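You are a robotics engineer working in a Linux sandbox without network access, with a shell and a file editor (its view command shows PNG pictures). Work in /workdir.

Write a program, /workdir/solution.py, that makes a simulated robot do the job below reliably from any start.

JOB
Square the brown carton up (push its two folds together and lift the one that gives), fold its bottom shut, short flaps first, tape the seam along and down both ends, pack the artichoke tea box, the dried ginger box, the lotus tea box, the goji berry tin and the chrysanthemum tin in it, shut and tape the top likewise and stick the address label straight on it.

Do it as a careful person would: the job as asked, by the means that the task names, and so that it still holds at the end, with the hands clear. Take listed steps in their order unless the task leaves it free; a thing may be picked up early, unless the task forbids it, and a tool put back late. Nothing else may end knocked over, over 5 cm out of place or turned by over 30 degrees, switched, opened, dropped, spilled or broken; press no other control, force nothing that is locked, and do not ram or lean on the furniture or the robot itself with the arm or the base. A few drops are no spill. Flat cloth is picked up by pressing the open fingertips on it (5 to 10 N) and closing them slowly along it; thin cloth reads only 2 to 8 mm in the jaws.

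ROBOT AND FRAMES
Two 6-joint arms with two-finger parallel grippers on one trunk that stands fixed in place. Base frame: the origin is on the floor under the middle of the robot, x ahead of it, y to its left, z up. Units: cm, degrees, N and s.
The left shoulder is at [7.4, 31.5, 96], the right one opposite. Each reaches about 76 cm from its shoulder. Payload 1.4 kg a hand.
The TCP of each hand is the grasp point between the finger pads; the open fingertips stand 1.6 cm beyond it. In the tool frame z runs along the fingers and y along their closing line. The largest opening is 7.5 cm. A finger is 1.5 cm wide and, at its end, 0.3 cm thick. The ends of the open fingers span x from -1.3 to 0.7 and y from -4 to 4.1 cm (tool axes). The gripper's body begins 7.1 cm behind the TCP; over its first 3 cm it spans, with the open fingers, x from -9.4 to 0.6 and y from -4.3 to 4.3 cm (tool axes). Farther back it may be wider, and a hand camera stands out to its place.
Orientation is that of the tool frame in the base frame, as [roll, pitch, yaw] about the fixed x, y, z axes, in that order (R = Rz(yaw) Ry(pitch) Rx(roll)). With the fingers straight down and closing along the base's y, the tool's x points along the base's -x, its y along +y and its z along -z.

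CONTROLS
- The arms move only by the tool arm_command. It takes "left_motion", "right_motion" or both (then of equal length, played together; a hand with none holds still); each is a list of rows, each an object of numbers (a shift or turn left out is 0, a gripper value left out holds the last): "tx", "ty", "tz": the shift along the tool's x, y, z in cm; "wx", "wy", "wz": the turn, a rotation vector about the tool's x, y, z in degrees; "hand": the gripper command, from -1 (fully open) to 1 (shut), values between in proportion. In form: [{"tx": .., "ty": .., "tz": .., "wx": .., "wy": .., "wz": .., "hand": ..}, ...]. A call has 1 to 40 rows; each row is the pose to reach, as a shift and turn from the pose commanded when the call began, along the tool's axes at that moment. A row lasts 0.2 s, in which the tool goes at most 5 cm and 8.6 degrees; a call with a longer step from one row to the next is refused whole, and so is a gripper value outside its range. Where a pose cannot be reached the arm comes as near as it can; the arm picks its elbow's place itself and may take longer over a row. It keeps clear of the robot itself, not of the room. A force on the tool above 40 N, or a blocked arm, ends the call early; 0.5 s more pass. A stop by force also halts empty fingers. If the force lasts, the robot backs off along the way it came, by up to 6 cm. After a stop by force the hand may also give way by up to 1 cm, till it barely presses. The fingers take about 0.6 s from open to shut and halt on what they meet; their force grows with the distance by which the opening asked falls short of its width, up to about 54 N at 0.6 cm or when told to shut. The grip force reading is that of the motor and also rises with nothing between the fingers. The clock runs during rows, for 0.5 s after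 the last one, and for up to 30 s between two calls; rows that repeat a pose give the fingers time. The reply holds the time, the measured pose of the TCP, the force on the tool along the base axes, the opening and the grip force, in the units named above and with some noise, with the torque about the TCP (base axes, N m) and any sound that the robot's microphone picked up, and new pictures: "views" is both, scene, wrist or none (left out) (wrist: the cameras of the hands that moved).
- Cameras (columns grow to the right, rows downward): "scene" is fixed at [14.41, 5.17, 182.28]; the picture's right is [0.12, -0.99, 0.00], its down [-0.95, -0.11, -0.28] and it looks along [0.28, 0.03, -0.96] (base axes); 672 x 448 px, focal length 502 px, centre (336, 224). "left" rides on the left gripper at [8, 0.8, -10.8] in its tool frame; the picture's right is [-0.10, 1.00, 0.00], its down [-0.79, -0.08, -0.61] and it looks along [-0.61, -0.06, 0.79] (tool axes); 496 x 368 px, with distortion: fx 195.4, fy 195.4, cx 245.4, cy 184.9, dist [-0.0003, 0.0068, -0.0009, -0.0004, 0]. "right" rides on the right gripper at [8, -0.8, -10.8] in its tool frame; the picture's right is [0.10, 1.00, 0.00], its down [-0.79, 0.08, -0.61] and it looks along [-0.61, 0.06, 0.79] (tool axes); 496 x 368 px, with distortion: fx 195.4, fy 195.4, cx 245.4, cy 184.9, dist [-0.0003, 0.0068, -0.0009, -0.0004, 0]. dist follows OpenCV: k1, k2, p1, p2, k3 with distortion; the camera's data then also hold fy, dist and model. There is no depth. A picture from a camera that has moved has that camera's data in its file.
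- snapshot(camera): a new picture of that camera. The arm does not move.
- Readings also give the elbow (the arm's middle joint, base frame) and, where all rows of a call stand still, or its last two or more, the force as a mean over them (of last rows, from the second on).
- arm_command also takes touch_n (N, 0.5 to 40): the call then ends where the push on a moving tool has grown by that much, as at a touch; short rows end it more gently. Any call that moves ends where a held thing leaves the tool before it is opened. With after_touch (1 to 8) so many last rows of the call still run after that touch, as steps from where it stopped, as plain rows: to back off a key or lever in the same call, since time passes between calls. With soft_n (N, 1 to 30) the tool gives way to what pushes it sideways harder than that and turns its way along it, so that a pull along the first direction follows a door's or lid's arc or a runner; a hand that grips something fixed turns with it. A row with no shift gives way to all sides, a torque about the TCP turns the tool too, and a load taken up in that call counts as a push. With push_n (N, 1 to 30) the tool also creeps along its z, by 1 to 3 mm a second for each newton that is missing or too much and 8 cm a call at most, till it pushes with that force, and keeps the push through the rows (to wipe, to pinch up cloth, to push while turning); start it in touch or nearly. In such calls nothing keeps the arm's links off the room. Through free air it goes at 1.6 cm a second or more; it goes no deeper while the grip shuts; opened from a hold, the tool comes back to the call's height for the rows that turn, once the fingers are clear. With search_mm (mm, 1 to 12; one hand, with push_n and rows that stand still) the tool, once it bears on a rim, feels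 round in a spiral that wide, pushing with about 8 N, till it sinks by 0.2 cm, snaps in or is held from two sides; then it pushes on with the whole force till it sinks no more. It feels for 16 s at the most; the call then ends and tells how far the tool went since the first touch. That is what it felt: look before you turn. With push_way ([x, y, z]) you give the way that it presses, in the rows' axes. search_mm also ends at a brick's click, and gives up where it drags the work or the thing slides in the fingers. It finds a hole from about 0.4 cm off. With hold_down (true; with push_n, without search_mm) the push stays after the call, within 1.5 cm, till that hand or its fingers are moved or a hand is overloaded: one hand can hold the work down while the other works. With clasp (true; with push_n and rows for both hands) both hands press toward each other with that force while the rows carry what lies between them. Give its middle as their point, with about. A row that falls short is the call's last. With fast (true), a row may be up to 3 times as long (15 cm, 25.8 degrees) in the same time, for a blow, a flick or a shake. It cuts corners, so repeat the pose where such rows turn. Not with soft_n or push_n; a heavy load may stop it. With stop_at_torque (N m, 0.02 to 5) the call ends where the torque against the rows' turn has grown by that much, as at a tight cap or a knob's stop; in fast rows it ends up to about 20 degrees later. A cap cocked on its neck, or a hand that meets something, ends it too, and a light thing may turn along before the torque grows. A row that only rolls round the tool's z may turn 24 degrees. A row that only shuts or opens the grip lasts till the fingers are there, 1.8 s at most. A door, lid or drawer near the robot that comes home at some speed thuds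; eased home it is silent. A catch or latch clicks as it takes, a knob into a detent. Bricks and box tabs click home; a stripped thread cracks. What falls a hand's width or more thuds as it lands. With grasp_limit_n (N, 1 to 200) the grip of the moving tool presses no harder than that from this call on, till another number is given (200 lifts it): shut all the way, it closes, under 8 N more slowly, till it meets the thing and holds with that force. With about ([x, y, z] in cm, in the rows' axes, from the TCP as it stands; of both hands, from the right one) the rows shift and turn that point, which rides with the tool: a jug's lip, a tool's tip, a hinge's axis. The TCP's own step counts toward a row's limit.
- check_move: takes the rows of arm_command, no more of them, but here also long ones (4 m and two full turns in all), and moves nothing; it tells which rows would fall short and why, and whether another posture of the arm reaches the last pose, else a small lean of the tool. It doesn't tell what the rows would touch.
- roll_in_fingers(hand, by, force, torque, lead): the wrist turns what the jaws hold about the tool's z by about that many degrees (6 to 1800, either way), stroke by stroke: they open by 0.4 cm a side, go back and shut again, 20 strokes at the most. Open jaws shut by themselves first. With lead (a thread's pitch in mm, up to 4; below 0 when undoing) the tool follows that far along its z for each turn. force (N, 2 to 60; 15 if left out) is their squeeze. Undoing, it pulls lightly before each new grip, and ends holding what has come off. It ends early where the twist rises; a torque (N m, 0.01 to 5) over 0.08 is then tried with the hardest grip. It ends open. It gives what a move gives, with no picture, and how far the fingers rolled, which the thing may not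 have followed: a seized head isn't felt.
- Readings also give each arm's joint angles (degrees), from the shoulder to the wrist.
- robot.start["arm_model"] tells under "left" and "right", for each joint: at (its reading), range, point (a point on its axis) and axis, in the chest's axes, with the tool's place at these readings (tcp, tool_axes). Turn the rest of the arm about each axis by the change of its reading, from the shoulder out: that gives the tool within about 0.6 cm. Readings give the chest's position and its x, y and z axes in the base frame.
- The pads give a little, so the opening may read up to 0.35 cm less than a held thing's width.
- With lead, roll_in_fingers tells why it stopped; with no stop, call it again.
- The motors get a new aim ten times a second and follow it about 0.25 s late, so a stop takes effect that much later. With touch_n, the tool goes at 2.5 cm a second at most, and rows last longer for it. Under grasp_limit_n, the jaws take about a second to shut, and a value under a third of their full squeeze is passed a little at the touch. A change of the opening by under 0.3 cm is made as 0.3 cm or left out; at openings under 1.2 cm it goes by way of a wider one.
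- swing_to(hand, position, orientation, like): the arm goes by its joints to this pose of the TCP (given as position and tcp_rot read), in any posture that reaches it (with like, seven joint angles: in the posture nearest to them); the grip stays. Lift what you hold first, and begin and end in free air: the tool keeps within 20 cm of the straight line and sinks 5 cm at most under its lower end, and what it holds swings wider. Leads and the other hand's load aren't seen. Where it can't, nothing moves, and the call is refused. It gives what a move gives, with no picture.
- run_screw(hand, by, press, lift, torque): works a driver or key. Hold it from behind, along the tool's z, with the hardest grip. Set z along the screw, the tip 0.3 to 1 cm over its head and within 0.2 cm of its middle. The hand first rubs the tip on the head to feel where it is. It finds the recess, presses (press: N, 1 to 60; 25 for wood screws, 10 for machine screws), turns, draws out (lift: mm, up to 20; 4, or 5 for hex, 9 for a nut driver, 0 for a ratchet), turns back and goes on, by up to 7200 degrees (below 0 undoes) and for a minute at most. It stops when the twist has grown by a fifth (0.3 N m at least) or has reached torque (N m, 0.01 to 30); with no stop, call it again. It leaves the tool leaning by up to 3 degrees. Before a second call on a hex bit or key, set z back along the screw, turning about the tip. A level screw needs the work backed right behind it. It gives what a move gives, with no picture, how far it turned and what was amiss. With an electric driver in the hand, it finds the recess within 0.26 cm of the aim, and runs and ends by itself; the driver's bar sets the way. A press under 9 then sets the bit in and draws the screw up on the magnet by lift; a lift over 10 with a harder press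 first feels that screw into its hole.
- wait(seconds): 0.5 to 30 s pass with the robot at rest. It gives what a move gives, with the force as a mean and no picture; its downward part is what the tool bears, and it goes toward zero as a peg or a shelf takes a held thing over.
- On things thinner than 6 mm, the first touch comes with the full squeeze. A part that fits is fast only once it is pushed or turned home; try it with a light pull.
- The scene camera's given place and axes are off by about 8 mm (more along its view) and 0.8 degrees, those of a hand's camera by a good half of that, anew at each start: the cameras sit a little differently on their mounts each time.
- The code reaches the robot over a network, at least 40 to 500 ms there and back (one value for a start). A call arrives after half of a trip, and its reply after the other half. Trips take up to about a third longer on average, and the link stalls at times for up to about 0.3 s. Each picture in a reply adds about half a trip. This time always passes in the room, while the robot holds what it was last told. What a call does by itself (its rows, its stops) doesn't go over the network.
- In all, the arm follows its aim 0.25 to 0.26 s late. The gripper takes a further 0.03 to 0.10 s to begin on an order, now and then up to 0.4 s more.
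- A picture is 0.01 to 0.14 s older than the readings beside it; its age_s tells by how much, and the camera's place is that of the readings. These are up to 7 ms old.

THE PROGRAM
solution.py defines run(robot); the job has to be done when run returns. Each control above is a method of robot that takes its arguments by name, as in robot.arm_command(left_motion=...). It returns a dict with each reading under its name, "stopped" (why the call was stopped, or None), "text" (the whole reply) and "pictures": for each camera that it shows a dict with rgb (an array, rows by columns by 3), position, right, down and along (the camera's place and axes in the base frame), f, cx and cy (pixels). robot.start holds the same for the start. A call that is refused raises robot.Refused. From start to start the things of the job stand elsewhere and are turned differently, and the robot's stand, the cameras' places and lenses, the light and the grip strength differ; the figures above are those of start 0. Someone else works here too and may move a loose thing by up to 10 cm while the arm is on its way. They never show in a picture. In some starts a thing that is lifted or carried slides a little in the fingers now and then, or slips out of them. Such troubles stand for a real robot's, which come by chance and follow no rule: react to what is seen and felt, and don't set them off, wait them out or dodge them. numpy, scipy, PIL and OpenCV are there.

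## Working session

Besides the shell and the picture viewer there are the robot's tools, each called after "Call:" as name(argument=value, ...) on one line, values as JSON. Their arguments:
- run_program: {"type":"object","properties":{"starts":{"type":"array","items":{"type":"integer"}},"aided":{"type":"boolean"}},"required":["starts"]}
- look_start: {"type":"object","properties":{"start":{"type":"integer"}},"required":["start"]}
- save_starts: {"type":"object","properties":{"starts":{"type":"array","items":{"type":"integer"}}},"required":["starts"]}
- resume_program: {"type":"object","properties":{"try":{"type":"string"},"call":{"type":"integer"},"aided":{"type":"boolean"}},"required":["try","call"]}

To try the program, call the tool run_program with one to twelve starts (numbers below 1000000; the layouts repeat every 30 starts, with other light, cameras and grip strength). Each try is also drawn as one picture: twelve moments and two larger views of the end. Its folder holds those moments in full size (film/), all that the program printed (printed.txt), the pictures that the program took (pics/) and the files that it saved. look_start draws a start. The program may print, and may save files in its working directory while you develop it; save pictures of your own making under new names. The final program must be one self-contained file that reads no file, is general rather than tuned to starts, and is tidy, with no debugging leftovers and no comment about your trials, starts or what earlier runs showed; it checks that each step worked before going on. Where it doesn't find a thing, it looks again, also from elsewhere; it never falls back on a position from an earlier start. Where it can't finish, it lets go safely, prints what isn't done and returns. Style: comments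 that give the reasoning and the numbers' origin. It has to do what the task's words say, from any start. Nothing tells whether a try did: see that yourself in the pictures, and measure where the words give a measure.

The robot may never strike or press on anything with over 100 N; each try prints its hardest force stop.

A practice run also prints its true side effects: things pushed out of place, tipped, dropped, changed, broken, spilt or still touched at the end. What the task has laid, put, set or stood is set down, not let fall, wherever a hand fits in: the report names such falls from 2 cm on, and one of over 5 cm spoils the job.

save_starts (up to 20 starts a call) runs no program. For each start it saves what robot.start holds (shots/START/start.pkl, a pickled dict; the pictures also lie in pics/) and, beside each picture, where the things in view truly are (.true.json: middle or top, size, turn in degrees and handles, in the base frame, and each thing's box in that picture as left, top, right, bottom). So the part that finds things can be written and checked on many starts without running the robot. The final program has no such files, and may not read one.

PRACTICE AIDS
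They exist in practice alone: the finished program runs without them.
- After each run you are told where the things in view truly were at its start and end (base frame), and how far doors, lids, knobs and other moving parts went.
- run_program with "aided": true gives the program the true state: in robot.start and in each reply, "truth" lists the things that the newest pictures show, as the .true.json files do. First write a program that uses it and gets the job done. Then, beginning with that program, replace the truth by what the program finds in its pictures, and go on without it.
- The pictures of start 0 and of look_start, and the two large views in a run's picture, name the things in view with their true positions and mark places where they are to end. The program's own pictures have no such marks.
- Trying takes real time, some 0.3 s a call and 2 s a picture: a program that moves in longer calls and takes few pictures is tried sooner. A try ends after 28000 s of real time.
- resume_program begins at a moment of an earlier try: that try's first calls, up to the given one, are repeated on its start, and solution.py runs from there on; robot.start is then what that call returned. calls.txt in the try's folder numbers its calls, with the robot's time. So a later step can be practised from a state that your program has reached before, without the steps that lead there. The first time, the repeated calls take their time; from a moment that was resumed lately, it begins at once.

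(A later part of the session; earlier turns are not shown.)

Call:
run_program(starts=[29,7,18,17,0,21], aided=true)

```text
start 29: the program ran to its end; ended at 201 s after 131 calls; force stops 0; side effects: none; picture: runs/025_start29/film.png
truly, at the start (base frame, cm): brown carton middle [46.8, 1.0, 74.2], turned -90.0 degrees; artichoke tea box middle [65.0, 31.5, 76.8], turned -90.0 degrees; brown carton inside top [42.3, 1.0, 81.8], turned -90.0 degrees; dried ginger box middle [57.6, 31.5, 76.8], turned -90.0 degrees; lotus tea box middle [50.2, 31.5, 76.8], turned -90.0 degrees; goji berry tin middle [62.8, 20.7, 76.8], turned -90.0 degrees; chrysanthemum tin middle [52.8, 20.7, 76.8], turned -90.0 degrees; address label middle [57.7, -31.5, 81.5], turned -90.0 degrees; brown carton right bottom flap middle [38.3, -17.5, 74.4], turned to -0.0 degrees (shut 90.0, open 0.0); brown carton back bottom flap middle [37.9, -14.0, 75.1], turned to 0.0 degrees (shut 90.0, open 0.0); label feeder middle [60.3, -31.5, 77.7], turned -90.0 degrees; red tape gun middle [39.3, 29.0, 76.9], turned -90.0 degrees; brown carton back wall middle [46.8, -14.0, 75.1], turned to 178.0 degrees (shut 90.0, open 0.0); water cooler cool paddle middle [64.3, 59.5, 80.1], turned to -0.0 degrees (shut 0.0, open 22.0); water cooler cold paddle middle [64.3, 70.5, 80.1], turned to -0.0 degrees (shut 0.0, open 22.0); brown carton back top flap middle [55.7, -14.0, 75.1], turned to 0.0 degrees (shut 90.0, open 0.0)
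truly, at the end (base frame, cm): artichoke tea box middle [65.2, 31.6, 76.8], turned -90.0 degrees; dried ginger box middle [57.8, 31.7, 76.8], turned -90.0 degrees; lotus tea box middle [50.4, 31.7, 76.8], turned -90.0 degrees; goji berry tin middle [62.9, 20.8, 76.8], turned -90.0 degrees; chrysanthemum tin middle [52.9, 20.9, 76.8], turned -90.0 degrees; address label middle [57.7, -31.5, 81.5], turned -90.0 degrees; red tape gun middle [33.4, 33.1, 76.9], turned -128.0 degrees; herb order board middle [58.0, 26.7, 74.4], turned -90.0 degrees; carton leaflet middle [77.8, -7.5, 87.3], turned -90.0 degrees; label feeder middle [60.3, -31.5, 77.7], turned -90.0 degrees; orange baby t-shirt middle [80.0, 33.7, 77.2], its own corners (two of the hem, then the upper outer ends) [[74.8, 30.3, 74.2], [78.5, 32.3, 74.2], [88.1, 28.7, 74.6], [76.3, 42.8, 74.1]], the middle of its top edge [88.0, 38.5, 74.7], 25% lying open
truly, parts that move: brown carton right bottom flap turns from 90 (shut) to 0 (open) degrees: -0 at the start, -0 to 127.9 on the way, 82.8 at the end; brown carton back bottom flap turns from 90 (shut) to 0 (open) degrees: 0 at the start, -16.2 to 45 on the way, 22.6 at the end; brown carton back wall turns from 90 (shut) to 0 (open) degrees: 178 at the start, 45 to 178 on the way, 90.1 at the end; water cooler cool paddle turns from 0 (shut) to 22 (open) degrees: -0 at the start, -0 to -0 on the way, -0 at the end; water cooler cold paddle turns from 0 (shut) to 22 (open) degrees: -0 at the start, -0 to -0 on the way, -0 at the end; brown carton back top flap turns from 90 (shut) to 0 (open) degrees: 0 at the start, -41.6 to 6.7 on the way, -18.2 at the end; brown carton left bottom flap turns from 90 (shut) to 0 (open) degrees: 0 at the start, 0 to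 124.6 on the way, 82.8 at the end; brown carton right wall turns from 90 (shut) to 0 (open) degrees: 2 at the start, 2 to 135 on the way, 89.9 at the end

start 7: the program ran to its end; ended at 229 s after 167 calls; force stops 0; side effects: none; picture: runs/025_start7/film.png
truly, at the start (base frame, cm): brown carton middle [31.1, 0.5, 74.2], turned -84.0 degrees; artichoke tea box middle [55.0, 31.5, 76.8], turned -90.0 degrees; brown carton inside top [26.6, 0.0, 81.8], turned -84.0 degrees; dried ginger box middle [47.6, 31.5, 76.8], turned -90.0 degrees; lotus tea box middle [40.2, 31.5, 76.8], turned -90.0 degrees; goji berry tin middle [52.8, 20.7, 76.8], turned -90.0 degrees; chrysanthemum tin middle [42.8, 20.7, 76.8], turned -90.0 degrees; address label middle [41.8, -35.3, 81.5], turned -66.0 degrees; brown carton front bottom flap middle [22.2, -0.5, 74.2], turned to 0.0 degrees (shut 90.0, open 0.0); brown carton left wall middle [30.7, 4.0, 74.8], turned to 2.0 degrees (shut 90.0, open 0.0); brown carton left bottom flap middle [22.3, 3.1, 74.8], turned to 0.0 degrees (shut 90.0, open 0.0); brown carton back wall middle [32.6, -14.4, 75.1], turned to 178.0 degrees (shut 90.0, open 0.0); brown carton back bottom flap middle [23.8, -15.4, 75.1], turned to 0.0 degrees (shut 90.0, open 0.0); brown carton front top flap middle [39.9, 1.4, 74.2], turned to 0.0 degrees (shut 90.0, open 0.0); brown carton left top flap middle [39.2, 4.9, 74.8], turned to 0.0 degrees (shut 90.0, open 0.0); brown carton back top flap middle [41.5, -13.5, 75.1], turned to 0.0 degrees (shut 90.0, open 0.0)
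truly, at the end (base frame, cm): brown carton middle [30.2, -13.3, 74.2], turned -92.0 degrees; artichoke tea box middle [55.0, 31.5, 76.8], turned -90.0 degrees; brown carton inside top [25.8, -13.1, 81.8], turned -92.0 degrees; dried ginger box middle [47.6, 31.5, 76.8], turned -90.0 degrees; lotus tea box middle [40.2, 31.5, 76.8], turned -90.0 degrees; goji berry tin middle [52.8, 20.7, 76.8], turned -90.0 degrees; chrysanthemum tin middle [42.8, 20.7, 76.8], turned -90.0 degrees; address label middle [44.7, -45.3, 81.5], turned -42.0 degrees; brown carton left top flap middle [38.8, -10.0, 74.8], turned to 0.1 degrees (shut 90.0, open 0.0); brown carton front top flap middle [39.1, -13.5, 74.2], turned to 0.2 degrees (shut 90.0, open 0.0); red tape gun middle [28.5, 29.1, 76.9], turned -89.0 degrees; brown carton back top flap middle [38.6, -28.5, 75.1], turned to 0.2 degrees (shut 90.0, open 0.0); brown carton left wall middle [30.3, -9.7, 74.8], turned to 2.0 degrees (shut 90.0, open 0.0); carton leaflet middle [66.5, -7.2, 87.3], turned -85.0 degrees; brown carton back wall middle [29.7, -28.2, 75.1], turned to 178.0 degrees (shut 90.0, open 0.0); brown carton left bottom flap middle [21.8, -9.5, 74.8], turned to 0.2 degrees (shut 90.0, open 0.0)
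truly, parts that move: brown carton front bottom flap turns from 90 (shut) to 0 (open) degrees: 0 at the start, 0 to 0.2 on the way, 0.2 at the end; brown carton left wall turns from 90 (shut) to 0 (open) degrees: 2 at the start, 2 to 2 on the way, 2 at the end; brown carton left bottom flap turns from 90 (shut) to 0 (open) degrees: 0 at the start, 0 to 0.2 on the way, 0.2 at the end; brown carton back wall turns from 90 (shut) to 0 (open) degrees: 178 at the start, 178 to 178 on the way, 178 at the end; brown carton back bottom flap turns from 90 (shut) to 0 (open) degrees: 0 at the start, 0 to 0.2 on the way, 0.2 at the end; brown carton front top flap turns from 90 (shut) to 0 (open) degrees: 0 at the start, 0 to 0.2 on the way, 0.2 at the end; brown carton left top flap turns from 90 (shut) to 0 (open) degrees: 0 at the start, 0 to 0.1 on the way, 0.1 at the end; brown carton back top flap turns from 90 (shut) to 0 (open) degrees: 0 at the start, 0 to 0.2 on the way, 0.2 at the end

start 18: the program ran to its end; ended at 233 s after 145 calls; force stops 0; side effects: hp box back bottom is still touched; picture: runs/025_start18/film.png
truly, at the start (base frame, cm): brown carton middle [48.4, -0.9, 74.2], turned -85.0 degrees; artichoke tea box middle [70.0, 31.5, 76.8], turned -90.0 degrees; brown carton inside top [44.0, -1.3, 81.8], turned -85.0 degrees; dried ginger box middle [62.6, 31.5, 76.8], turned -90.0 degrees; lotus tea box middle [55.2, 31.5, 76.8], turned -90.0 degrees; goji berry tin middle [67.8, 20.7, 76.8], turned -90.0 degrees; chrysanthemum tin middle [57.8, 20.7, 76.8], turned -90.0 degrees; address label middle [56.6, -35.2, 81.5], turned -116.0 degrees; brown carton right bottom flap middle [41.6, -20.1, 74.4], turned to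 -0.0 degrees (shut 90.0, open 0.0); brown carton back bottom flap middle [40.9, -16.6, 75.1], turned to 0.0 degrees (shut 90.0, open 0.0); label feeder middle [58.9, -36.3, 77.7], turned -116.0 degrees; red tape gun middle [44.3, 29.0, 76.9], turned -90.0 degrees; brown carton back wall middle [49.8, -15.9, 75.1], turned to 178.0 degrees (shut 90.0, open 0.0); water cooler cool paddle middle [69.4, 59.5, 80.1], turned to -0.0 degrees (shut 0.0, open 22.0)
truly, at the end (base frame, cm): brown carton middle [40.6, 1.5, 86.6], turned -116.0 degrees; artichoke tea box middle [70.0, 31.5, 76.8], turned -90.0 degrees; brown carton inside top [47.6, -1.8, 91.1], turned -116.0 degrees; dried ginger box middle [62.6, 31.5, 76.8], turned -90.0 degrees; lotus tea box middle [55.2, 31.5, 76.8], turned -90.0 degrees; goji berry tin middle [67.8, 20.7, 76.8], turned -90.0 degrees; chrysanthemum tin middle [57.8, 20.7, 76.8], turned -90.0 degrees; brown carton front bottom flap middle [42.7, 0.5, 94.8], turned to 36.9 degrees (shut 90.0, open 0.0); brown carton right bottom flap middle [44.2, -8.4, 89.7], turned to 115.7 degrees (shut 90.0, open 0.0); brown carton left bottom flap middle [51.1, 5.1, 91.9], turned to 82.0 degrees (shut 90.0, open 0.0); red tape gun middle [43.5, 31.6, 76.9], turned -118.0 degrees; brown carton back bottom flap middle [56.1, -5.1, 95.2], turned to -22.7 degrees (shut 90.0, open 0.0); brown carton back wall middle [54.8, -4.5, 86.7], turned to 87.3 degrees (shut 90.0, open 0.0); brown carton right wall middle [42.9, -11.6, 86.7], turned to 92.7 degrees (shut 90.0, open 0.0); brown carton left wall middle [52.6, 8.6, 86.7], turned to 92.7 degrees (shut 90.0, open 0.0); brown carton front top flap middle [40.6, 1.5, 77.8], turned to 0.0 degrees (shut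 90.0, open 0.0)
truly, parts that move: brown carton right bottom flap turns from 90 (shut) to 0 (open) degrees: -0 at the start, -0 to 137.3 on the way, 115.7 at the end; brown carton back bottom flap turns from 90 (shut) to 0 (open) degrees: 0 at the start, -50.5 to 1.3 on the way, -22.7 at the end; brown carton back wall turns from 90 (shut) to 0 (open) degrees: 178 at the start, 45 to 178 on the way, 87.3 at the end; water cooler cool paddle turns from 0 (shut) to 22 (open) degrees: -0 at the start, -0 to -0 on the way, -0 at the end; brown carton left wall turns from 90 (shut) to 0 (open) degrees: 2 at the start, 2 to 135 on the way, 92.7 at the end; brown carton left bottom flap turns from 90 (shut) to 0 (open) degrees: 0 at the start, 0 to 117.4 on the way, 82 at the end; brown carton left top flap turns from 90 (shut) to 0 (open) degrees: 0 at the start, 0 to 0 on the way, 0 at the end; brown carton back top flap turns from 90 (shut) to 0 (open) degrees: 0 at the start, -10.2 to 6.5 on the way, 1.1 at the end

start 17: the program ran to its end; ended at 210 s after 161 calls; force stops 0; side effects: none; picture: runs/025_start17/film.png
truly, at the start (base frame, cm): brown carton middle [41.7, -3.0, 74.2], turned -88.0 degrees; artichoke tea box middle [60.0, 26.5, 76.8], turned -90.0 degrees; brown carton inside top [37.3, -3.2, 81.8], turned -88.0 degrees; dried ginger box middle [52.6, 26.5, 76.8], turned -90.0 degrees; lotus tea box middle [45.2, 26.5, 76.8], turned -90.0 degrees; goji berry tin middle [57.8, 15.7, 76.8], turned -90.0 degrees; chrysanthemum tin middle [47.8, 15.7, 76.8], turned -90.0 degrees; address label middle [45.3, -36.8, 81.5], turned -85.0 degrees; label feeder middle [47.9, -36.6, 77.7], turned -85.0 degrees; brown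 carton right bottom flap middle [34.0, -21.9, 74.4], turned to -0.0 degrees (shut 90.0, open 0.0); brown carton back bottom flap middle [33.5, -18.4, 75.1], turned to 0.0 degrees (shut 90.0, open 0.0); brown carton right wall middle [42.5, -21.6, 74.4], turned to 2.0 degrees (shut 90.0, open 0.0); water cooler cool paddle middle [59.3, 54.5, 80.1], turned to -0.0 degrees (shut 0.0, open 22.0); water cooler cold paddle middle [59.3, 65.5, 80.1], turned to -0.0 degrees (shut 0.0, open 22.0); brown carton back wall middle [42.3, -18.0, 75.1], turned to 178.0 degrees (shut 90.0, open 0.0); red tape gun middle [34.3, 25.3, 76.9], turned -90.0 degrees
truly, at the end (base frame, cm): brown carton middle [35.0, 0.1, 74.2], turned -99.0 degrees; artichoke tea box middle [60.0, 26.5, 76.8], turned -90.0 degrees; brown carton inside top [30.6, 0.8, 81.9], turned -99.0 degrees; dried ginger box middle [52.6, 26.5, 76.8], turned -90.0 degrees; lotus tea box middle [45.2, 26.5, 76.8], turned -90.0 degrees; goji berry tin middle [57.8, 15.7, 76.8], turned -90.0 degrees; chrysanthemum tin middle [48.1, 15.5, 76.8], turned -88.0 degrees; address label middle [45.3, -36.8, 81.5], turned -85.0 degrees; brown carton back top flap middle [41.5, -16.1, 75.1], turned to 0.0 degrees (shut 90.0, open 0.0); label feeder middle [47.9, -36.6, 77.7], turned -85.0 degrees; brown carton back wall middle [32.7, -14.7, 75.1], turned to 178.0 degrees (shut 90.0, open 0.0); red tape gun middle [34.4, 26.3, 76.9], turned -97.0 degrees; brown carton back bottom flap middle [24.0, -13.4, 75.1], turned to 0.0 degrees (shut 90.0, open 0.0); brown carton front top flap middle [43.8, -1.3, 74.2], turned to 0.0 degrees (shut 90.0, open 0.0); carton leaflet middle [71.3, -14.0, 87.3], turned -87.0 degrees; brown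 carton left top flap middle [43.9, 2.3, 74.8], turned to 0.4 degrees (shut 90.0, open 0.0)
truly, parts that move: brown carton right bottom flap turns from 90 (shut) to 0 (open) degrees: -0 at the start, -0 to -0 on the way, -0 at the end; brown carton back bottom flap turns from 90 (shut) to 0 (open) degrees: 0 at the start, 0 to 0 on the way, 0 at the end; brown carton right wall turns from 90 (shut) to 0 (open) degrees: 2 at the start, 2 to 2 on the way, 2 at the end; water cooler cool paddle turns from 0 (shut) to 22 (open) degrees: -0 at the start, -0 to -0 on the way, -0 at the end; water cooler cold paddle turns from 0 (shut) to 22 (open) degrees: -0 at the start, -0 to -0 on the way, -0 at the end; brown carton back wall turns from 90 (shut) to 0 (open) degrees: 178 at the start, 178 to 178 on the way, 178 at the end; brown carton back top flap turns from 90 (shut) to 0 (open) degrees: 0 at the start, 0 to 0 on the way, 0 at the end; brown carton left wall turns from 90 (shut) to 0 (open) degrees: 2 at the start, 2 to 2 on the way, 2 at the end

start 0: the program ran to its end; ended at 164 s after 122 calls; force stops 0; side effects: hp box back bottom is still touched; hp gun is still touched; picture: runs/025_start0/film.png
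truly, at the start (base frame, cm): brown carton middle [44.8, 3.5, 74.2], turned -79.0 degrees; artichoke tea box middle [65.2, 36.1, 76.8], turned -91.0 degrees; brown carton inside top [40.4, 2.6, 81.8], turned -79.0 degrees; dried ginger box middle [57.9, 36.2, 76.8], turned -91.0 degrees; lotus tea box middle [50.5, 36.3, 76.8], turned -91.0 degrees; goji berry tin middle [62.9, 25.4, 76.8], turned -91.0 degrees; chrysanthemum tin middle [52.9, 25.5, 76.8], turned -91.0 degrees; address label middle [55.8, -31.3, 81.5], turned -77.0 degrees; brown carton right bottom flap middle [40.1, -16.4, 74.4], turned to -0.0 degrees (shut 90.0, open 0.0); brown carton back bottom flap middle [39.0, -13.0, 75.1], turned to 0.0 degrees (shut 90.0, open 0.0); label feeder middle [58.3, -30.7, 77.7], turned -77.0 degrees; red tape gun middle [39.3, 34.0, 76.9], turned -90.0 degrees; brown carton back wall middle [47.7, -11.2, 75.1], turned to 178.0 degrees (shut 90.0, open 0.0)
truly, at the end (base frame, cm): brown carton middle [36.2, 11.0, 86.6], turned -129.0 degrees; artichoke tea box middle [65.2, 36.1, 76.8], turned -91.0 degrees; brown carton inside top [42.2, 6.2, 91.1], turned -129.0 degrees; dried ginger box middle [57.9, 36.2, 76.8], turned -91.0 degrees; lotus tea box middle [50.5, 36.3, 76.8], turned -91.0 degrees; goji berry tin middle [62.9, 25.4, 76.8], turned -91.0 degrees; chrysanthemum tin middle [52.9, 25.5, 76.8], turned -91.0 degrees; address label middle [55.8, -31.3, 81.5], turned -77.0 degrees; brown carton back bottom flap middle [45.1, 3.7, 91.7], turned to 90.3 degrees (shut 90.0, open 0.0); red tape gun middle [27.7, -8.5, 112.9], turned 35.0 degrees; brown carton back wall middle [48.1, 1.3, 86.6], turned to 90.4 degrees (shut 90.0, open 0.0); brown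 carton right bottom flap middle [37.5, 0.4, 91.3], turned to 90.0 degrees (shut 90.0, open 0.0); brown carton front bottom flap middle [39.2, 8.6, 91.7], turned to 90.3 degrees (shut 90.0, open 0.0); brown carton right wall middle [35.1, -2.5, 86.6], turned to 89.6 degrees (shut 90.0, open 0.0); brown carton left bottom flap middle [46.8, 11.9, 91.3], turned to 90.0 degrees (shut 90.0, open 0.0); brown carton back top flap middle [48.1, 1.3, 77.8], turned to -0.5 degrees (shut 90.0, open 0.0)
truly, parts that move: brown carton right bottom flap turns from 90 (shut) to 0 (open) degrees: -0 at the start, -0 to 133 on the way, 90 at the end; brown carton back bottom flap turns from 90 (shut) to 0 (open) degrees: 0 at the start, -19.9 to 90.3 on the way, 90.3 at the end; brown carton back wall turns from 90 (shut) to 0 (open) degrees: 178 at the start, 45 to 178 on the way, 90.4 at the end; brown carton left bottom flap turns from 90 (shut) to 0 (open) degrees: 0 at the start, 0 to 123.2 on the way, 90 at the end; brown carton left wall turns from 90 (shut) to 0 (open) degrees: 2 at the start, 2 to 135 on the way, 89.6 at the end; brown carton right wall turns from 90 (shut) to 0 (open) degrees: 2 at the start, 2 to 135 on the way, 89.6 at the end; brown carton left top flap turns from 90 (shut) to 0 (open) degrees: 0 at the start, 0 to 6.3 on the way, 1.3 at the end; brown carton back top flap turns from 90 (shut) to 0 (open) degrees: 0 at the start, -1.1 to 4.1 on the way, -0.5 at the end

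start 21: the program ran to its end; ended at 287 s after 200 calls; force stops 0; side effects: none; picture: runs/025_start21/film.png
truly, at the start (base frame, cm): brown carton middle [36.4, 4.1, 74.2], turned -84.0 degrees; artichoke tea box middle [55.0, 36.5, 76.8], turned -90.0 degrees; brown carton inside top [32.0, 3.7, 81.8], turned -84.0 degrees; dried ginger box middle [47.6, 36.5, 76.8], turned -90.0 degrees; lotus tea box middle [40.2, 36.5, 76.8], turned -90.0 degrees; goji berry tin middle [52.8, 25.7, 76.8], turned -90.0 degrees; chrysanthemum tin middle [42.8, 25.7, 76.8], turned -90.0 degrees; address label middle [44.5, -27.7, 81.5], turned -93.0 degrees; brown carton front bottom flap middle [27.6, 3.2, 74.2], turned to 0.0 degrees (shut 90.0, open 0.0); brown carton left bottom flap middle [27.6, 6.8, 74.8], turned to 0.0 degrees (shut 90.0, open 0.0); brown carton back bottom flap middle [29.1, -11.7, 75.1], turned to 0.0 degrees (shut 90.0, open 0.0); brown carton left wall middle [36.1, 7.6, 74.8], turned to 2.0 degrees (shut 90.0, open 0.0); brown carton back wall middle [37.9, -10.8, 75.1], turned to 178.0 degrees (shut 90.0, open 0.0); brown carton left top flap middle [44.5, 8.4, 74.8], turned to 0.0 degrees (shut 90.0, open 0.0); brown carton front top flap middle [45.3, 5.0, 74.2], turned to 0.0 degrees (shut 90.0, open 0.0); brown carton back top flap middle [46.7, -9.9, 75.1], turned to 0.0 degrees (shut 90.0, open 0.0)
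truly, at the end (base frame, cm): brown carton middle [41.0, 10.4, 86.6], turned -114.0 degrees; artichoke tea box middle [55.0, 36.5, 76.8], turned -90.0 degrees; brown carton inside top [48.1, 7.3, 91.1], turned -114.0 degrees; dried ginger box middle [47.6, 36.5, 76.8], turned -90.0 degrees; lotus tea box middle [40.2, 36.5, 76.8], turned -90.0 degrees; goji berry tin middle [52.8, 25.7, 76.8], turned -90.0 degrees; chrysanthemum tin middle [42.8, 25.7, 76.8], turned -90.0 degrees; address label middle [44.6, -27.7, 81.5], turned -93.0 degrees; brown carton right bottom flap middle [45.1, 0.9, 91.4], turned to 88.5 degrees (shut 90.0, open 0.0); brown carton right wall middle [43.7, -2.6, 86.6], turned to 92.3 degrees (shut 90.0, open 0.0); brown carton front bottom flap middle [43.5, 9.3, 94.5], turned to 43.8 degrees (shut 90.0, open 0.0); red tape gun middle [29.9, 34.9, 76.9], turned -93.0 degrees; brown carton back bottom flap middle [52.7, 6.0, 94.2], turned to 49.1 degrees (shut 90.0, open 0.0); brown carton back wall middle [55.4, 4.8, 86.6], turned to 87.7 degrees (shut 90.0, open 0.0); brown carton right top flap middle [43.7, -2.6, 78.2], turned to 0.2 degrees (shut 90.0, open 0.0); brown carton left bottom flap middle [51.3, 14.3, 91.4], turned to 88.7 degrees (shut 90.0, open 0.0)
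truly, parts that move: brown carton front bottom flap turns from 90 (shut) to 0 (open) degrees: 0 at the start, 0 to 88.8 on the way, 43.8 at the end; brown carton left bottom flap turns from 90 (shut) to 0 (open) degrees: 0 at the start, 0 to 122.5 on the way, 88.7 at the end; brown carton back bottom flap turns from 90 (shut) to 0 (open) degrees: 0 at the start, -24.1 to 90.3 on the way, 49.1 at the end; brown carton left wall turns from 90 (shut) to 0 (open) degrees: 2 at the start, 2 to 135 on the way, 89.7 at the end; brown carton back wall turns from 90 (shut) to 0 (open) degrees: 178 at the start, 45 to 178 on the way, 87.7 at the end; brown carton left top flap turns from 90 (shut) to 0 (open) degrees: 0 at the start, 0 to 3.6 on the way, 1.4 at the end; brown carton front top flap turns from 90 (shut) to 0 (open) degrees: 0 at the start, -5.1 to 2.6 on the way, -4.8 at the end; brown carton back top flap turns from 90 (shut) to 0 (open) degrees: 0 at the start, -0.9 to 3.2 on the way, 0.3 at the end
```

```bash
cd /workdir; cut -c1-210 runs/025_start0/log.txt
```

```text
== 0 finding the things: call 0, clock 0, cpu 0.0
4  see (46.2 -3.9 11.0) moved (4.2 2.1 11.0) z74.2 t0 bw=178
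== 1 squaring the carton: call 4, clock 2, cpu 0.1
place (38.7 0.0 -6.8) ease 3.0
8  see (46.2 -3.9 11.0) moved (0.0 0.0 0.0) z74.2 t0 bw=178
14  see (39.7 -7.2 -6.0) moved (1.8 0.5 0.8) z74.2 t0 bw=178
18  see (39.7 -7.2 -6.0) moved (0.0 0.0 0.0) z74.2 t0 bw=178
24  see (38.8 -7.2 -7.0) moved (0.9 0.3 -0.2) z74.2 t0 bw=178
28  see (38.8 -7.2 -7.0) moved (0.0 0.0 0.0) z74.2 t0 bw=178
31 touch |l(-0.2 -0.5 0.1) |r(-0.0 0.4 0.2) w1.06 C(39.6 0.3 74.2) y-6 t0 bw=178 (-0.2 10.8 -0.1) (-0.0 -26.3 0.3)
32 th10 |l(0.0 -0.1 0.0) |r(0.2 0.1 -0.0) w1.02 C(39.7 0.4 74.8) y-6 t3 bw=178 span 0.37
33 th11 |l(-0.0 -0.4 0.1) |r(0.2 0.3 0.1) w0.98 C(39.7 0.4 74.2) y-6 t0 bw=169 span 0.89
34 th20 |l(0.0 -0.2 0.1) |r(0.2 0.1 -0.1) w1.04 C(39.7 0.4 74.2) y-6 t0 bw=161 span 0.87
35 th35 |l(0.0 -0.1 0.0) |r(0.2 -0.0 -0.2) w1.05 C(39.7 0.3 74.2) y-6 t0 bw=146 span 1.77
place (46.9 -4.2 -10.1) ease 3.0
37 shift |l(-0.5 -0.9 0.0) |r(-1.1 0.3 -0.1) w1.11 C(46.0 -5.0 74.2) y-12 t0 bw=85 ltf=3
41 over |r(-0.4 -1.1 -0.2) w1.11 C(46.3 -4.6 74.2) y-11 t0 bw=45
46  see (46.4 -4.3 -11.0) moved (-0.4 -0.1 -0.9) z74.2 t0 
== 2 standing it bottom up: call 46, clock 54, cpu 1.1
place (42.9 4.2 -42.0) ease 1.3
50  see (46.4 -4.3 -11.0) moved (0.0 0.0 0.0) z74.2 t0 
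53 pinch |r(0.4 0.4 1.3) w0.27 C(45.8 -4.0 75.0) y-10 t6 bbf=-20 bw=88
54 hang |r(-0.1 -0.2 -0.5) w0.27 C(29.4 15.6 89.9) y-40 t74 bbf=-12
55 down |r(-0.7 0.8 0.6) w0.27 C(36.4 10.5 86.7) y-40 t90 btf=4
60  see (42.0 5.5 -40.0) moved (-1.6 0.4 2.0) z86.6 t90 bbf=-5
== 3 folding the bottom shut: call 60, clock 74, cpu 1.8
64  see (42.0 5.5 -40.0) moved (0.0 0.0 0.0) z86.6 t90 bbf=-5
66 short35 |l(-0.2 0.4 -0.0) |r(-0.0 -0.6 -0.4) C(36.1 10.5 86.6) y-40 t90 rbf=29 bbf=-5 lbf=27 (4.3 4.3)
67 short85 |l(-0.2 -0.1 -0.4) |r(-0.1 -0.3 0.1) C(36.1 10.5 86.6) y-40 t90 rbf=83 bbf=-5 lbf=86 (4.0 4.4)
68 short126 |l(-0.2 -0.0 -0.0) |r(-0.0 -0.2 -0.0) C(36.1 10.5 86.6) y-40 t90 rbf=132 bbf=-5 lbf=123 (4.0 4.2)
69 short126 |l(-0.2 -0.0 -0.1) |r(0.0 -0.2 -0.1) C(36.1 10.5 86.6) y-40 t90 rbf=133 bbf=-5 lbf=123 (4.0 4.1)
73  see (41.9 5.5 -40.0) moved (-0.0 -0.1 0.0) z86.6 t90 rbf=71 bbf=-5 lbf=65
77  see (41.9 5.5 -40.0) moved (0.0 0.0 0.0) z86.6 t90 rbf=71 bbf=-5 lbf=65
78 holder |l(-0.0 0.0 1.6) |r(-0.1 -0.1 0.2) w4.00 C(36.5 11.0 86.6) y-40 t90 rbf=78 bbf=-5
79 pinched |l(-0.0 -0.1 1.6) |r(0.0 -0.1 0.2) w0.27 C(36.5 11.0 86.6) y-40 t90 rbf=79 bbf=-5
80 roll40 |l(-0.2 -0.2 1.0) |r(0.0 -0.1 0.1) w0.27 C(36.5 11.0 86.7) y-39 t90 rbf=85 bbf=-5 bw=92 lbf=94 fbf=37
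83 hook |l(0.7 0.1 0.5) |r(0.1 -0.0 0.1) w0.27 C(36.6 11.0 86.8) y-39 t90 rbf=84 bbf=-3 bw=93 fbf=48
85 far25 |l(0.3 0.3 0.5) |r(0.1 -0.1 -0.0) w0.27 C(36.4 11.0 86.7) y-39 t90 rbf=86 bbf=21 lbf=88 fbf=49 7.0
86 far55 |l(-0.6 -0.1 -0.9) |r(0.1 -0.1 -0.1) w0.27 C(36.4 11.0 86.7) y-39 t90 rbf=88 bbf=66 lbf=88 fbf=49 6.9
87 far90 |l(0.0 -0.1 0.5) |r(-0.0 -0.1 -0.0) w0.27 C(36.4 10.9 86.6) y-39 t90 bbf=85 fbf=49 8.3
88 roll76 |l(0.1 0.0 -0.1) |r(-0.1 0.2 0.0) w0.27 C(36.2 11.1 86.6) y-39 t90 fbf=75
92 above |l(0.2 -0.0 -0.1) |r(-0.1 0.0 -0.1) w3.16 C(36.2 11.1 86.6) y-39 t90 fbf=37
94 near90 |l(0.2 -0.0 -0.2) |r(-0.2 0.1 0.3) w3.16 C(36.1 11.1 86.6) y-39 t90 
98  see (42.1 6.2 -39.0) moved (-0.3 0.7 1.0) z86.6 t90 
== 4 taping the bottom: call 98, clock 121, cpu 2.6
108  see (42.1 6.2 -39.0) moved (0.0 0.0 0.0) z86.6 t90 
   >> 109  heard: rip
109 tack |l(-0.2 0.0 -0.7) w2.18 |r(-0.2 -0.0 0.1) w3.16 C(36.2 11.1 86.6) y-39 t90  (-0.5 0.6 1.6)
   >> 110  heard: rip, rip
   >> 111  heard: snap
112 tacked |l(-0.0 -0.2 0.8) w2.18 |r(-0.0 0.0 -0.3) w3.16 C(36.2 11.1 86.6) y-39 t90 
   >> 116  left hand out of reach, approached as far as the arm can: row 9 (row 9: the arm would meet the other arm; short by 3.0 cm and 2.0 degrees)
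   >> 117  left hand out of reach, approached as far as the arm can: row 1 (row 1: the arm would meet the other arm; short by 1.1 cm and 0.0 degrees)
   >> 118  left hand out of reach, approached as far as the arm can: row 1 (row 1: the arm would meet the other arm; short by 2.4 cm and 2.0 degrees)
   >> 120  left hand out of reach, approached as far as the arm can: row 1 (row 1: the arm would meet the other arm; short by 1.3 cm and 1.0 degrees)
TROUBLE an arm cannot get where it has to go
```

View /workdir/runs/025_start0/film.png

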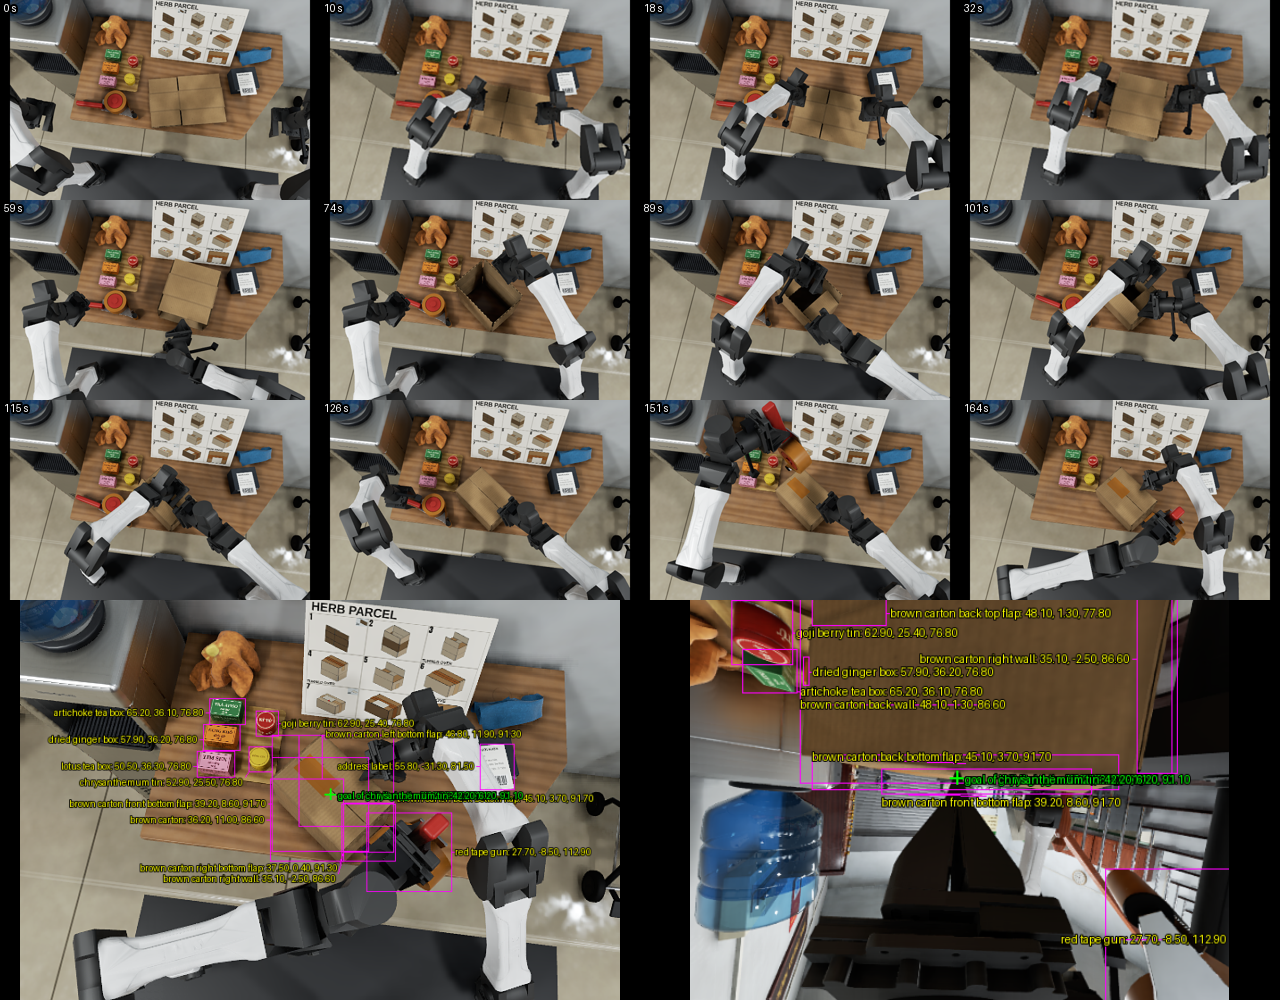

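```bash
cd /workdir; cat > lg.sh <<'E'
#!/bin/bash
# lg.sh run from-regex to-regex [width]
sed -n "/$2/,/${3:-ZZZZ}/p" runs/$1/log.txt | grep -v 'moved (-\?0.[0-2] -\?0.[0-2] -\?0.[0-9])' | sed 's/ hand out of reach, approached as far as the arm can: row [0-9]*//; s/ C([^)]*)//; s/ t90//; s/ z86.6//; s/0\././g; s/-\.0/0/g; s/ w\(1\.[01]\|\.27\|3.16\|2.18\)[0-9]*//g' | cut -c1-${4:-170}
E
./lg.sh 025_start29 '== 2'; echo; ./lg.sh 025_start21 '== 2'
```

```text
== 2 standing it bottom up: call 36, clock 48, cpu .9
place (42.9 4.2 -42.0) ease 1.3
43 pinch |r(.3 .5 1.1) w.28 y-10 t8 bbf=-16 bw=87
44 hang |r(0 -.3 -.3) w.25 y-39 t75 bbf=-9
45 down |r(-.2 .4 1.0) w.25 y-39 t97 bbf=12 btf=7
50  see (41.4 5.7 -39.0) moved (-2.1 .1 3.0) 
== 3 folding the bottom shut: call 50, clock 68, cpu 1.8
56 short35 |l(-.2 .5 .1) |r(.1 -.1 -.1) y-38 rbf=34 lbf=29 (4.4 4.0)
57 short85 |l(-.3 .0 -.1) |r(.2 .2 .5) y-38 rbf=76 lbf=88 (4.3 4.5)
58 short126 |l(-.4 .0 .1) |r(.1 -.4 0) y-38 rbf=126 lbf=125 (4.3 4.3)
59 short126 |l(-.4 .0 .1) |r(0 -.4 -.2) y-38 rbf=128 lbf=125 (4.4 3.9)
63  see (41.3 5.8 -38.0) moved (-.2 .0 1.0) rbf=67 lbf=67
68 holder |l(-.1 .0 1.4) |r(-.1 -.2 .1) w4.00 y-38 rbf=82 lbf=94
69 pinched |l(-.1 0 1.4) |r(.4 -.1 .1) w.28 y-38 rbf=83 lbf=94
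70 roll40 |l(-.3 -.2 .9) |r(.4 -.2 .4) w.25 y-37 rbf=87 lbf=98 fbf=35
73 hook |l(.4 .1 .3) |r(.1 -.2 .5) w.25 y-37 rbf=85 lbf=88 fbf=46
75 far25 |l(.1 .2 .3) |r(.0 -.2 .3) w.25 y-35 rbf=86 bbf=20 lbf=88 fbf=47 6.7
76 far55 |l(.5 .4 .9) |r(-.1 -.2 .3) w.25 y-35 rbf=87 bbf=40 lbf=87 fbf=48 8.8
77 far90 |l(1.9 .2 2.0) |r(-1.2 -.5 .2) w.25 y-33 rbf=87 bbf=42 lbf=87 fbf=49 11.7
78 roll76 |l(2.4 .5 1.7) |r(-1.2 -.3 4.2) w.60 y-30 t105 rbf=87 bbf=44 btf=-42 lbf=87 fbf=49
82 above |l(.1 .0 0) |r(0 -.1 -.2) w3.17 y-25 t92 rbf=87 bbf=40 btf=-22 lbf=86 fbf=26
84 near90 |l(.2 .0 -.1) |r(1.0 -.2 .4) w3.24 y-25 t92 rbf=87 bbf=40 btf=-22 lbf=86 fbf=27
   >> 85 stopped in row 8 (right hand): the held thing left the tool; the commanded pose is now the measured one
88  see (34.1 7.9 -32.0) moved (-7.0 -2.7 6.0) rbf=99 bbf=23 btf=-22 lbf=83 fbf=26
== 4 taping the bottom: call 88, clock 116, cpu 2.5
100 tack |l(0 .6 .3) w2.19 |r(-.2 -1.1 -.9) w3.17 y-32 rbf=114 bbf=19 btf=-19 lbf=83 fbf=26 (.2 1.2 2.5)
103 tacked |l(.0 .1 .6) w2.19 |r(-.2 -1.2 -1.6) w3.17 y-62 t91 rbf=84 bbf=18 btf=-19 lbf=82 fbf=24
   >> 105 stopped in row 6 (right hand): the held thing left the tool; the commanded pose is now the measured one
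route left short by .5
107 before |l(-1.4 .2 -2.1) w2.19 |r(1.1 -2.1 -4.5) y-57 t91 rbf=84 bbf=20 btf=-19 lbf=82 fbf=24 (-3.1 -15.2 -4.8)
109 wall |l(-1.9 2.8 -3.3) w2.19 |r(1.1 -2.1 -4.5) y-57 t91 rbf=84 bbf=20 btf=-19 lbf=82 fbf=24 (-4.4 -8.0 -4.9)
110 tape |l(-.9 .2 -2.4) w2.19 |r(1.1 -2.1 -4.5) y-57 t91 rbf=84 bbf=20 btf=-19 lbf=82 fbf=24 (-2.5 -11.8 1.2)
112 tape |l(-1.8 .3 -5.1) w2.19 |r(1.1 -2.1 -4.5) y-57 t91 rbf=84 bbf=20 btf=-19 lbf=82 fbf=24 (-4.8 -8.6 -1.8)
115 tape |l(-1.7 0 -2.8) w2.19 |r(1.1 -2.2 -4.6) y-16 t91 rbf=84 bbf=20 btf=-19 lbf=82 fbf=24 (-2.9 14.7 -.2)
117 tape |l(-2.3 -1.9 -3.5) w2.19 |r(1.1 -2.2 -4.6) y-20 rbf=84 bbf=20 btf=-19 lbf=82 fbf=24 (-4.5 1.4 -1.8)
119 tape |l(-2.6 -2.2 -3.4) w2.19 |r(1.1 -2.2 -4.6) y-22 t88 rbf=83 bbf=23 btf=-18 lbf=83 fbf=23 (-4.9 1.6 -6.1)
121 torn |l(-.6 .5 -2.8) w2.19 |r(1.1 -2.2 -4.6) y-15 t91 rbf=83 bbf=23 btf=-18 lbf=83 fbf=23 (-1.9 15.2 7.1)
   >> 123  heard: thud
TROUBLE carton tilt 0

== 2 standing it bottom up: call 106, clock 129, cpu 2.3
place (42.7 5.2 -41.7) ease 1.3
113 pinch |r(.4 .1 1.1) y-7 t4 bbf=-24 bw=93
114 hang |r(-.1 -.4 -.3) y-44 t75 bbf=-12
115 down |r(-.5 1.0 .7) y-43 btf=3
120  see (41.7 7.2 -43.0) moved (-2.0 .8 -1.3) bbf=-7
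== 3 folding the bottom shut: call 120, clock 150, cpu 2.9
126 short35 |l(-.2 .4 .1) |r(.1 -.8 -.4) y-42 lbf=27 bbf=-7 rbf=28 (4.4 4.4)
127 short85 |l(-.1 -.1 -.3) |r(-.1 -.4 .0) y-42 lbf=87 bbf=-7 rbf=84 (4.1 4.5)
128 short126 |l(-.2 -.2 .1) |r(-.2 -.4 .0) y-42 lbf=121 bbf=-7 rbf=133 (4.3 4.3)
129 short126 |l(-.2 -.1 .0) |r(-.1 -.3 -.1) y-42 lbf=122 bbf=-7 rbf=134 (4.3 4.0)
133  see (41.6 7.2 -42.0) moved (-.1 -.1 1.0) lbf=65 bbf=-7 rbf=71
138 holder |l(0 -.1 1.4) |r(-.1 0 .2) w4.00 y-42 bbf=-7 rbf=80
139 pinched |l(-.1 -.1 1.4) |r(.2 .0 .2) w.24 y-44 bbf=-7 rbf=80
140 roll40 |l(0 -.1 .8) |r(.2 .2 -.1) y-42 fbf=39 lbf=94 bbf=-7 rbf=86
143 hook |l(.7 .1 .6) |r(.3 .3 -.1) w.24 y-43 fbf=49 lbf=87 bbf=-5 rbf=86
145 far25 |l(0 .2 .6) |r(.3 .2 -.3) w.24 y-42 fbf=50 lbf=87 bbf=22 rbf=86 6.7
146 far55 |l(.0 0 -.2) |r(.2 .2 -.2) w.24 y-42 fbf=50 lbf=87 bbf=55 rbf=88 7.5
147 far90 |l(-.1 -.2 .1) |r(.1 .1 -.3) y-42 fbf=50 bbf=88 8.6
148 roll76 |l(.1 -.2 -.2) |r(-.1 .3 -.2) y-42 fbf=76
152 above |l(.1 -.2 -.2) |r(.0 -.2 -.3) y-42 fbf=38
154 near90 |l(.1 -.2 -.2) |r(-.2 .0 .3) y-42 
   >> 155 stopped in row 9 (right hand): the arm was blocked (hand on something outside); the commanded pose is now the measured one
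158  see (42.1 7.8 -42.0) moved (0 .8 .0) fbf=66 lbf=88 bbf=68 rbf=88
== 4 taping the bottom: call 158, clock 202, cpu 3.7
170 tack |l(.2 .2 1.1) w2.19 |r(0 -.9 -1.0) y-42 fbf=76 bbf=76 (1.0 1.2 3.3)
173 tacked |l(-.1 -.2 .7) w2.19 |r(0 -.9 -1.8) y-42 fbf=65 lbf=88 bbf=67 rbf=88
177 before |l(.0 .1 .6) w2.19 |r(-.7 -2.3 -1.9) y-19 fbf=45 lbf=87 bbf=53 rbf=130 (.3 -15.2 -1.6)
179 wall |l(.1 1.0 .1) w2.19 |r(-.7 -2.3 -1.9) y-19 fbf=45 lbf=87 bbf=53 rbf=130 (-.1 -11.0 -1.8)
180 tape |l(.1 -.1 .3) w2.19 |r(-.6 -2.0 -1.9) y-19 fbf=45 lbf=87 bbf=52 rbf=129 (.4 -11.6 4.5)
182 tape |l(-.7 -.4 -3.0) w2.19 |r(-.6 -2.0 -1.9) y-19 fbf=45 lbf=87 bbf=52 rbf=129 (-2.4 -9.8 .6)
185 tape |l(-.7 -2.7 1.0) w2.19 |r(0 -1.5 -1.9) y-25 fbf=44 lbf=88 bbf=52 ftf=-5 rbf=130 (-1.9 1.4 5.4)
187 tape |l(-.8 -3.3 1.6) w2.19 |r(-.1 -1.5 -1.9) y-25 fbf=44 lbf=88 bbf=52 ftf=-5 rbf=130 (-2.5 8.5 4.3)
189 tape |l(-1.1 -4.5 2.1) w2.19 |r(-.1 -1.5 -2.0) y-25 fbf=44 lbf=88 bbf=52 ftf=-5 rbf=130 (-3.8 6.8 2.1)
191 torn |l(.1 .3 .2) w2.19 |r(.0 -1.4 -2.0) y-29 fbf=44 bbf=52 bw=88 ftf=-5 rbf=130 (.4 15.2 1.6)
200  see (48.1 7.6 -24.0) moved (4.7 3.8 18.0) fbf=44 bbf=49 bw=88 ftf=-5
== end: call 200, clock 286, cpu 5.9
```

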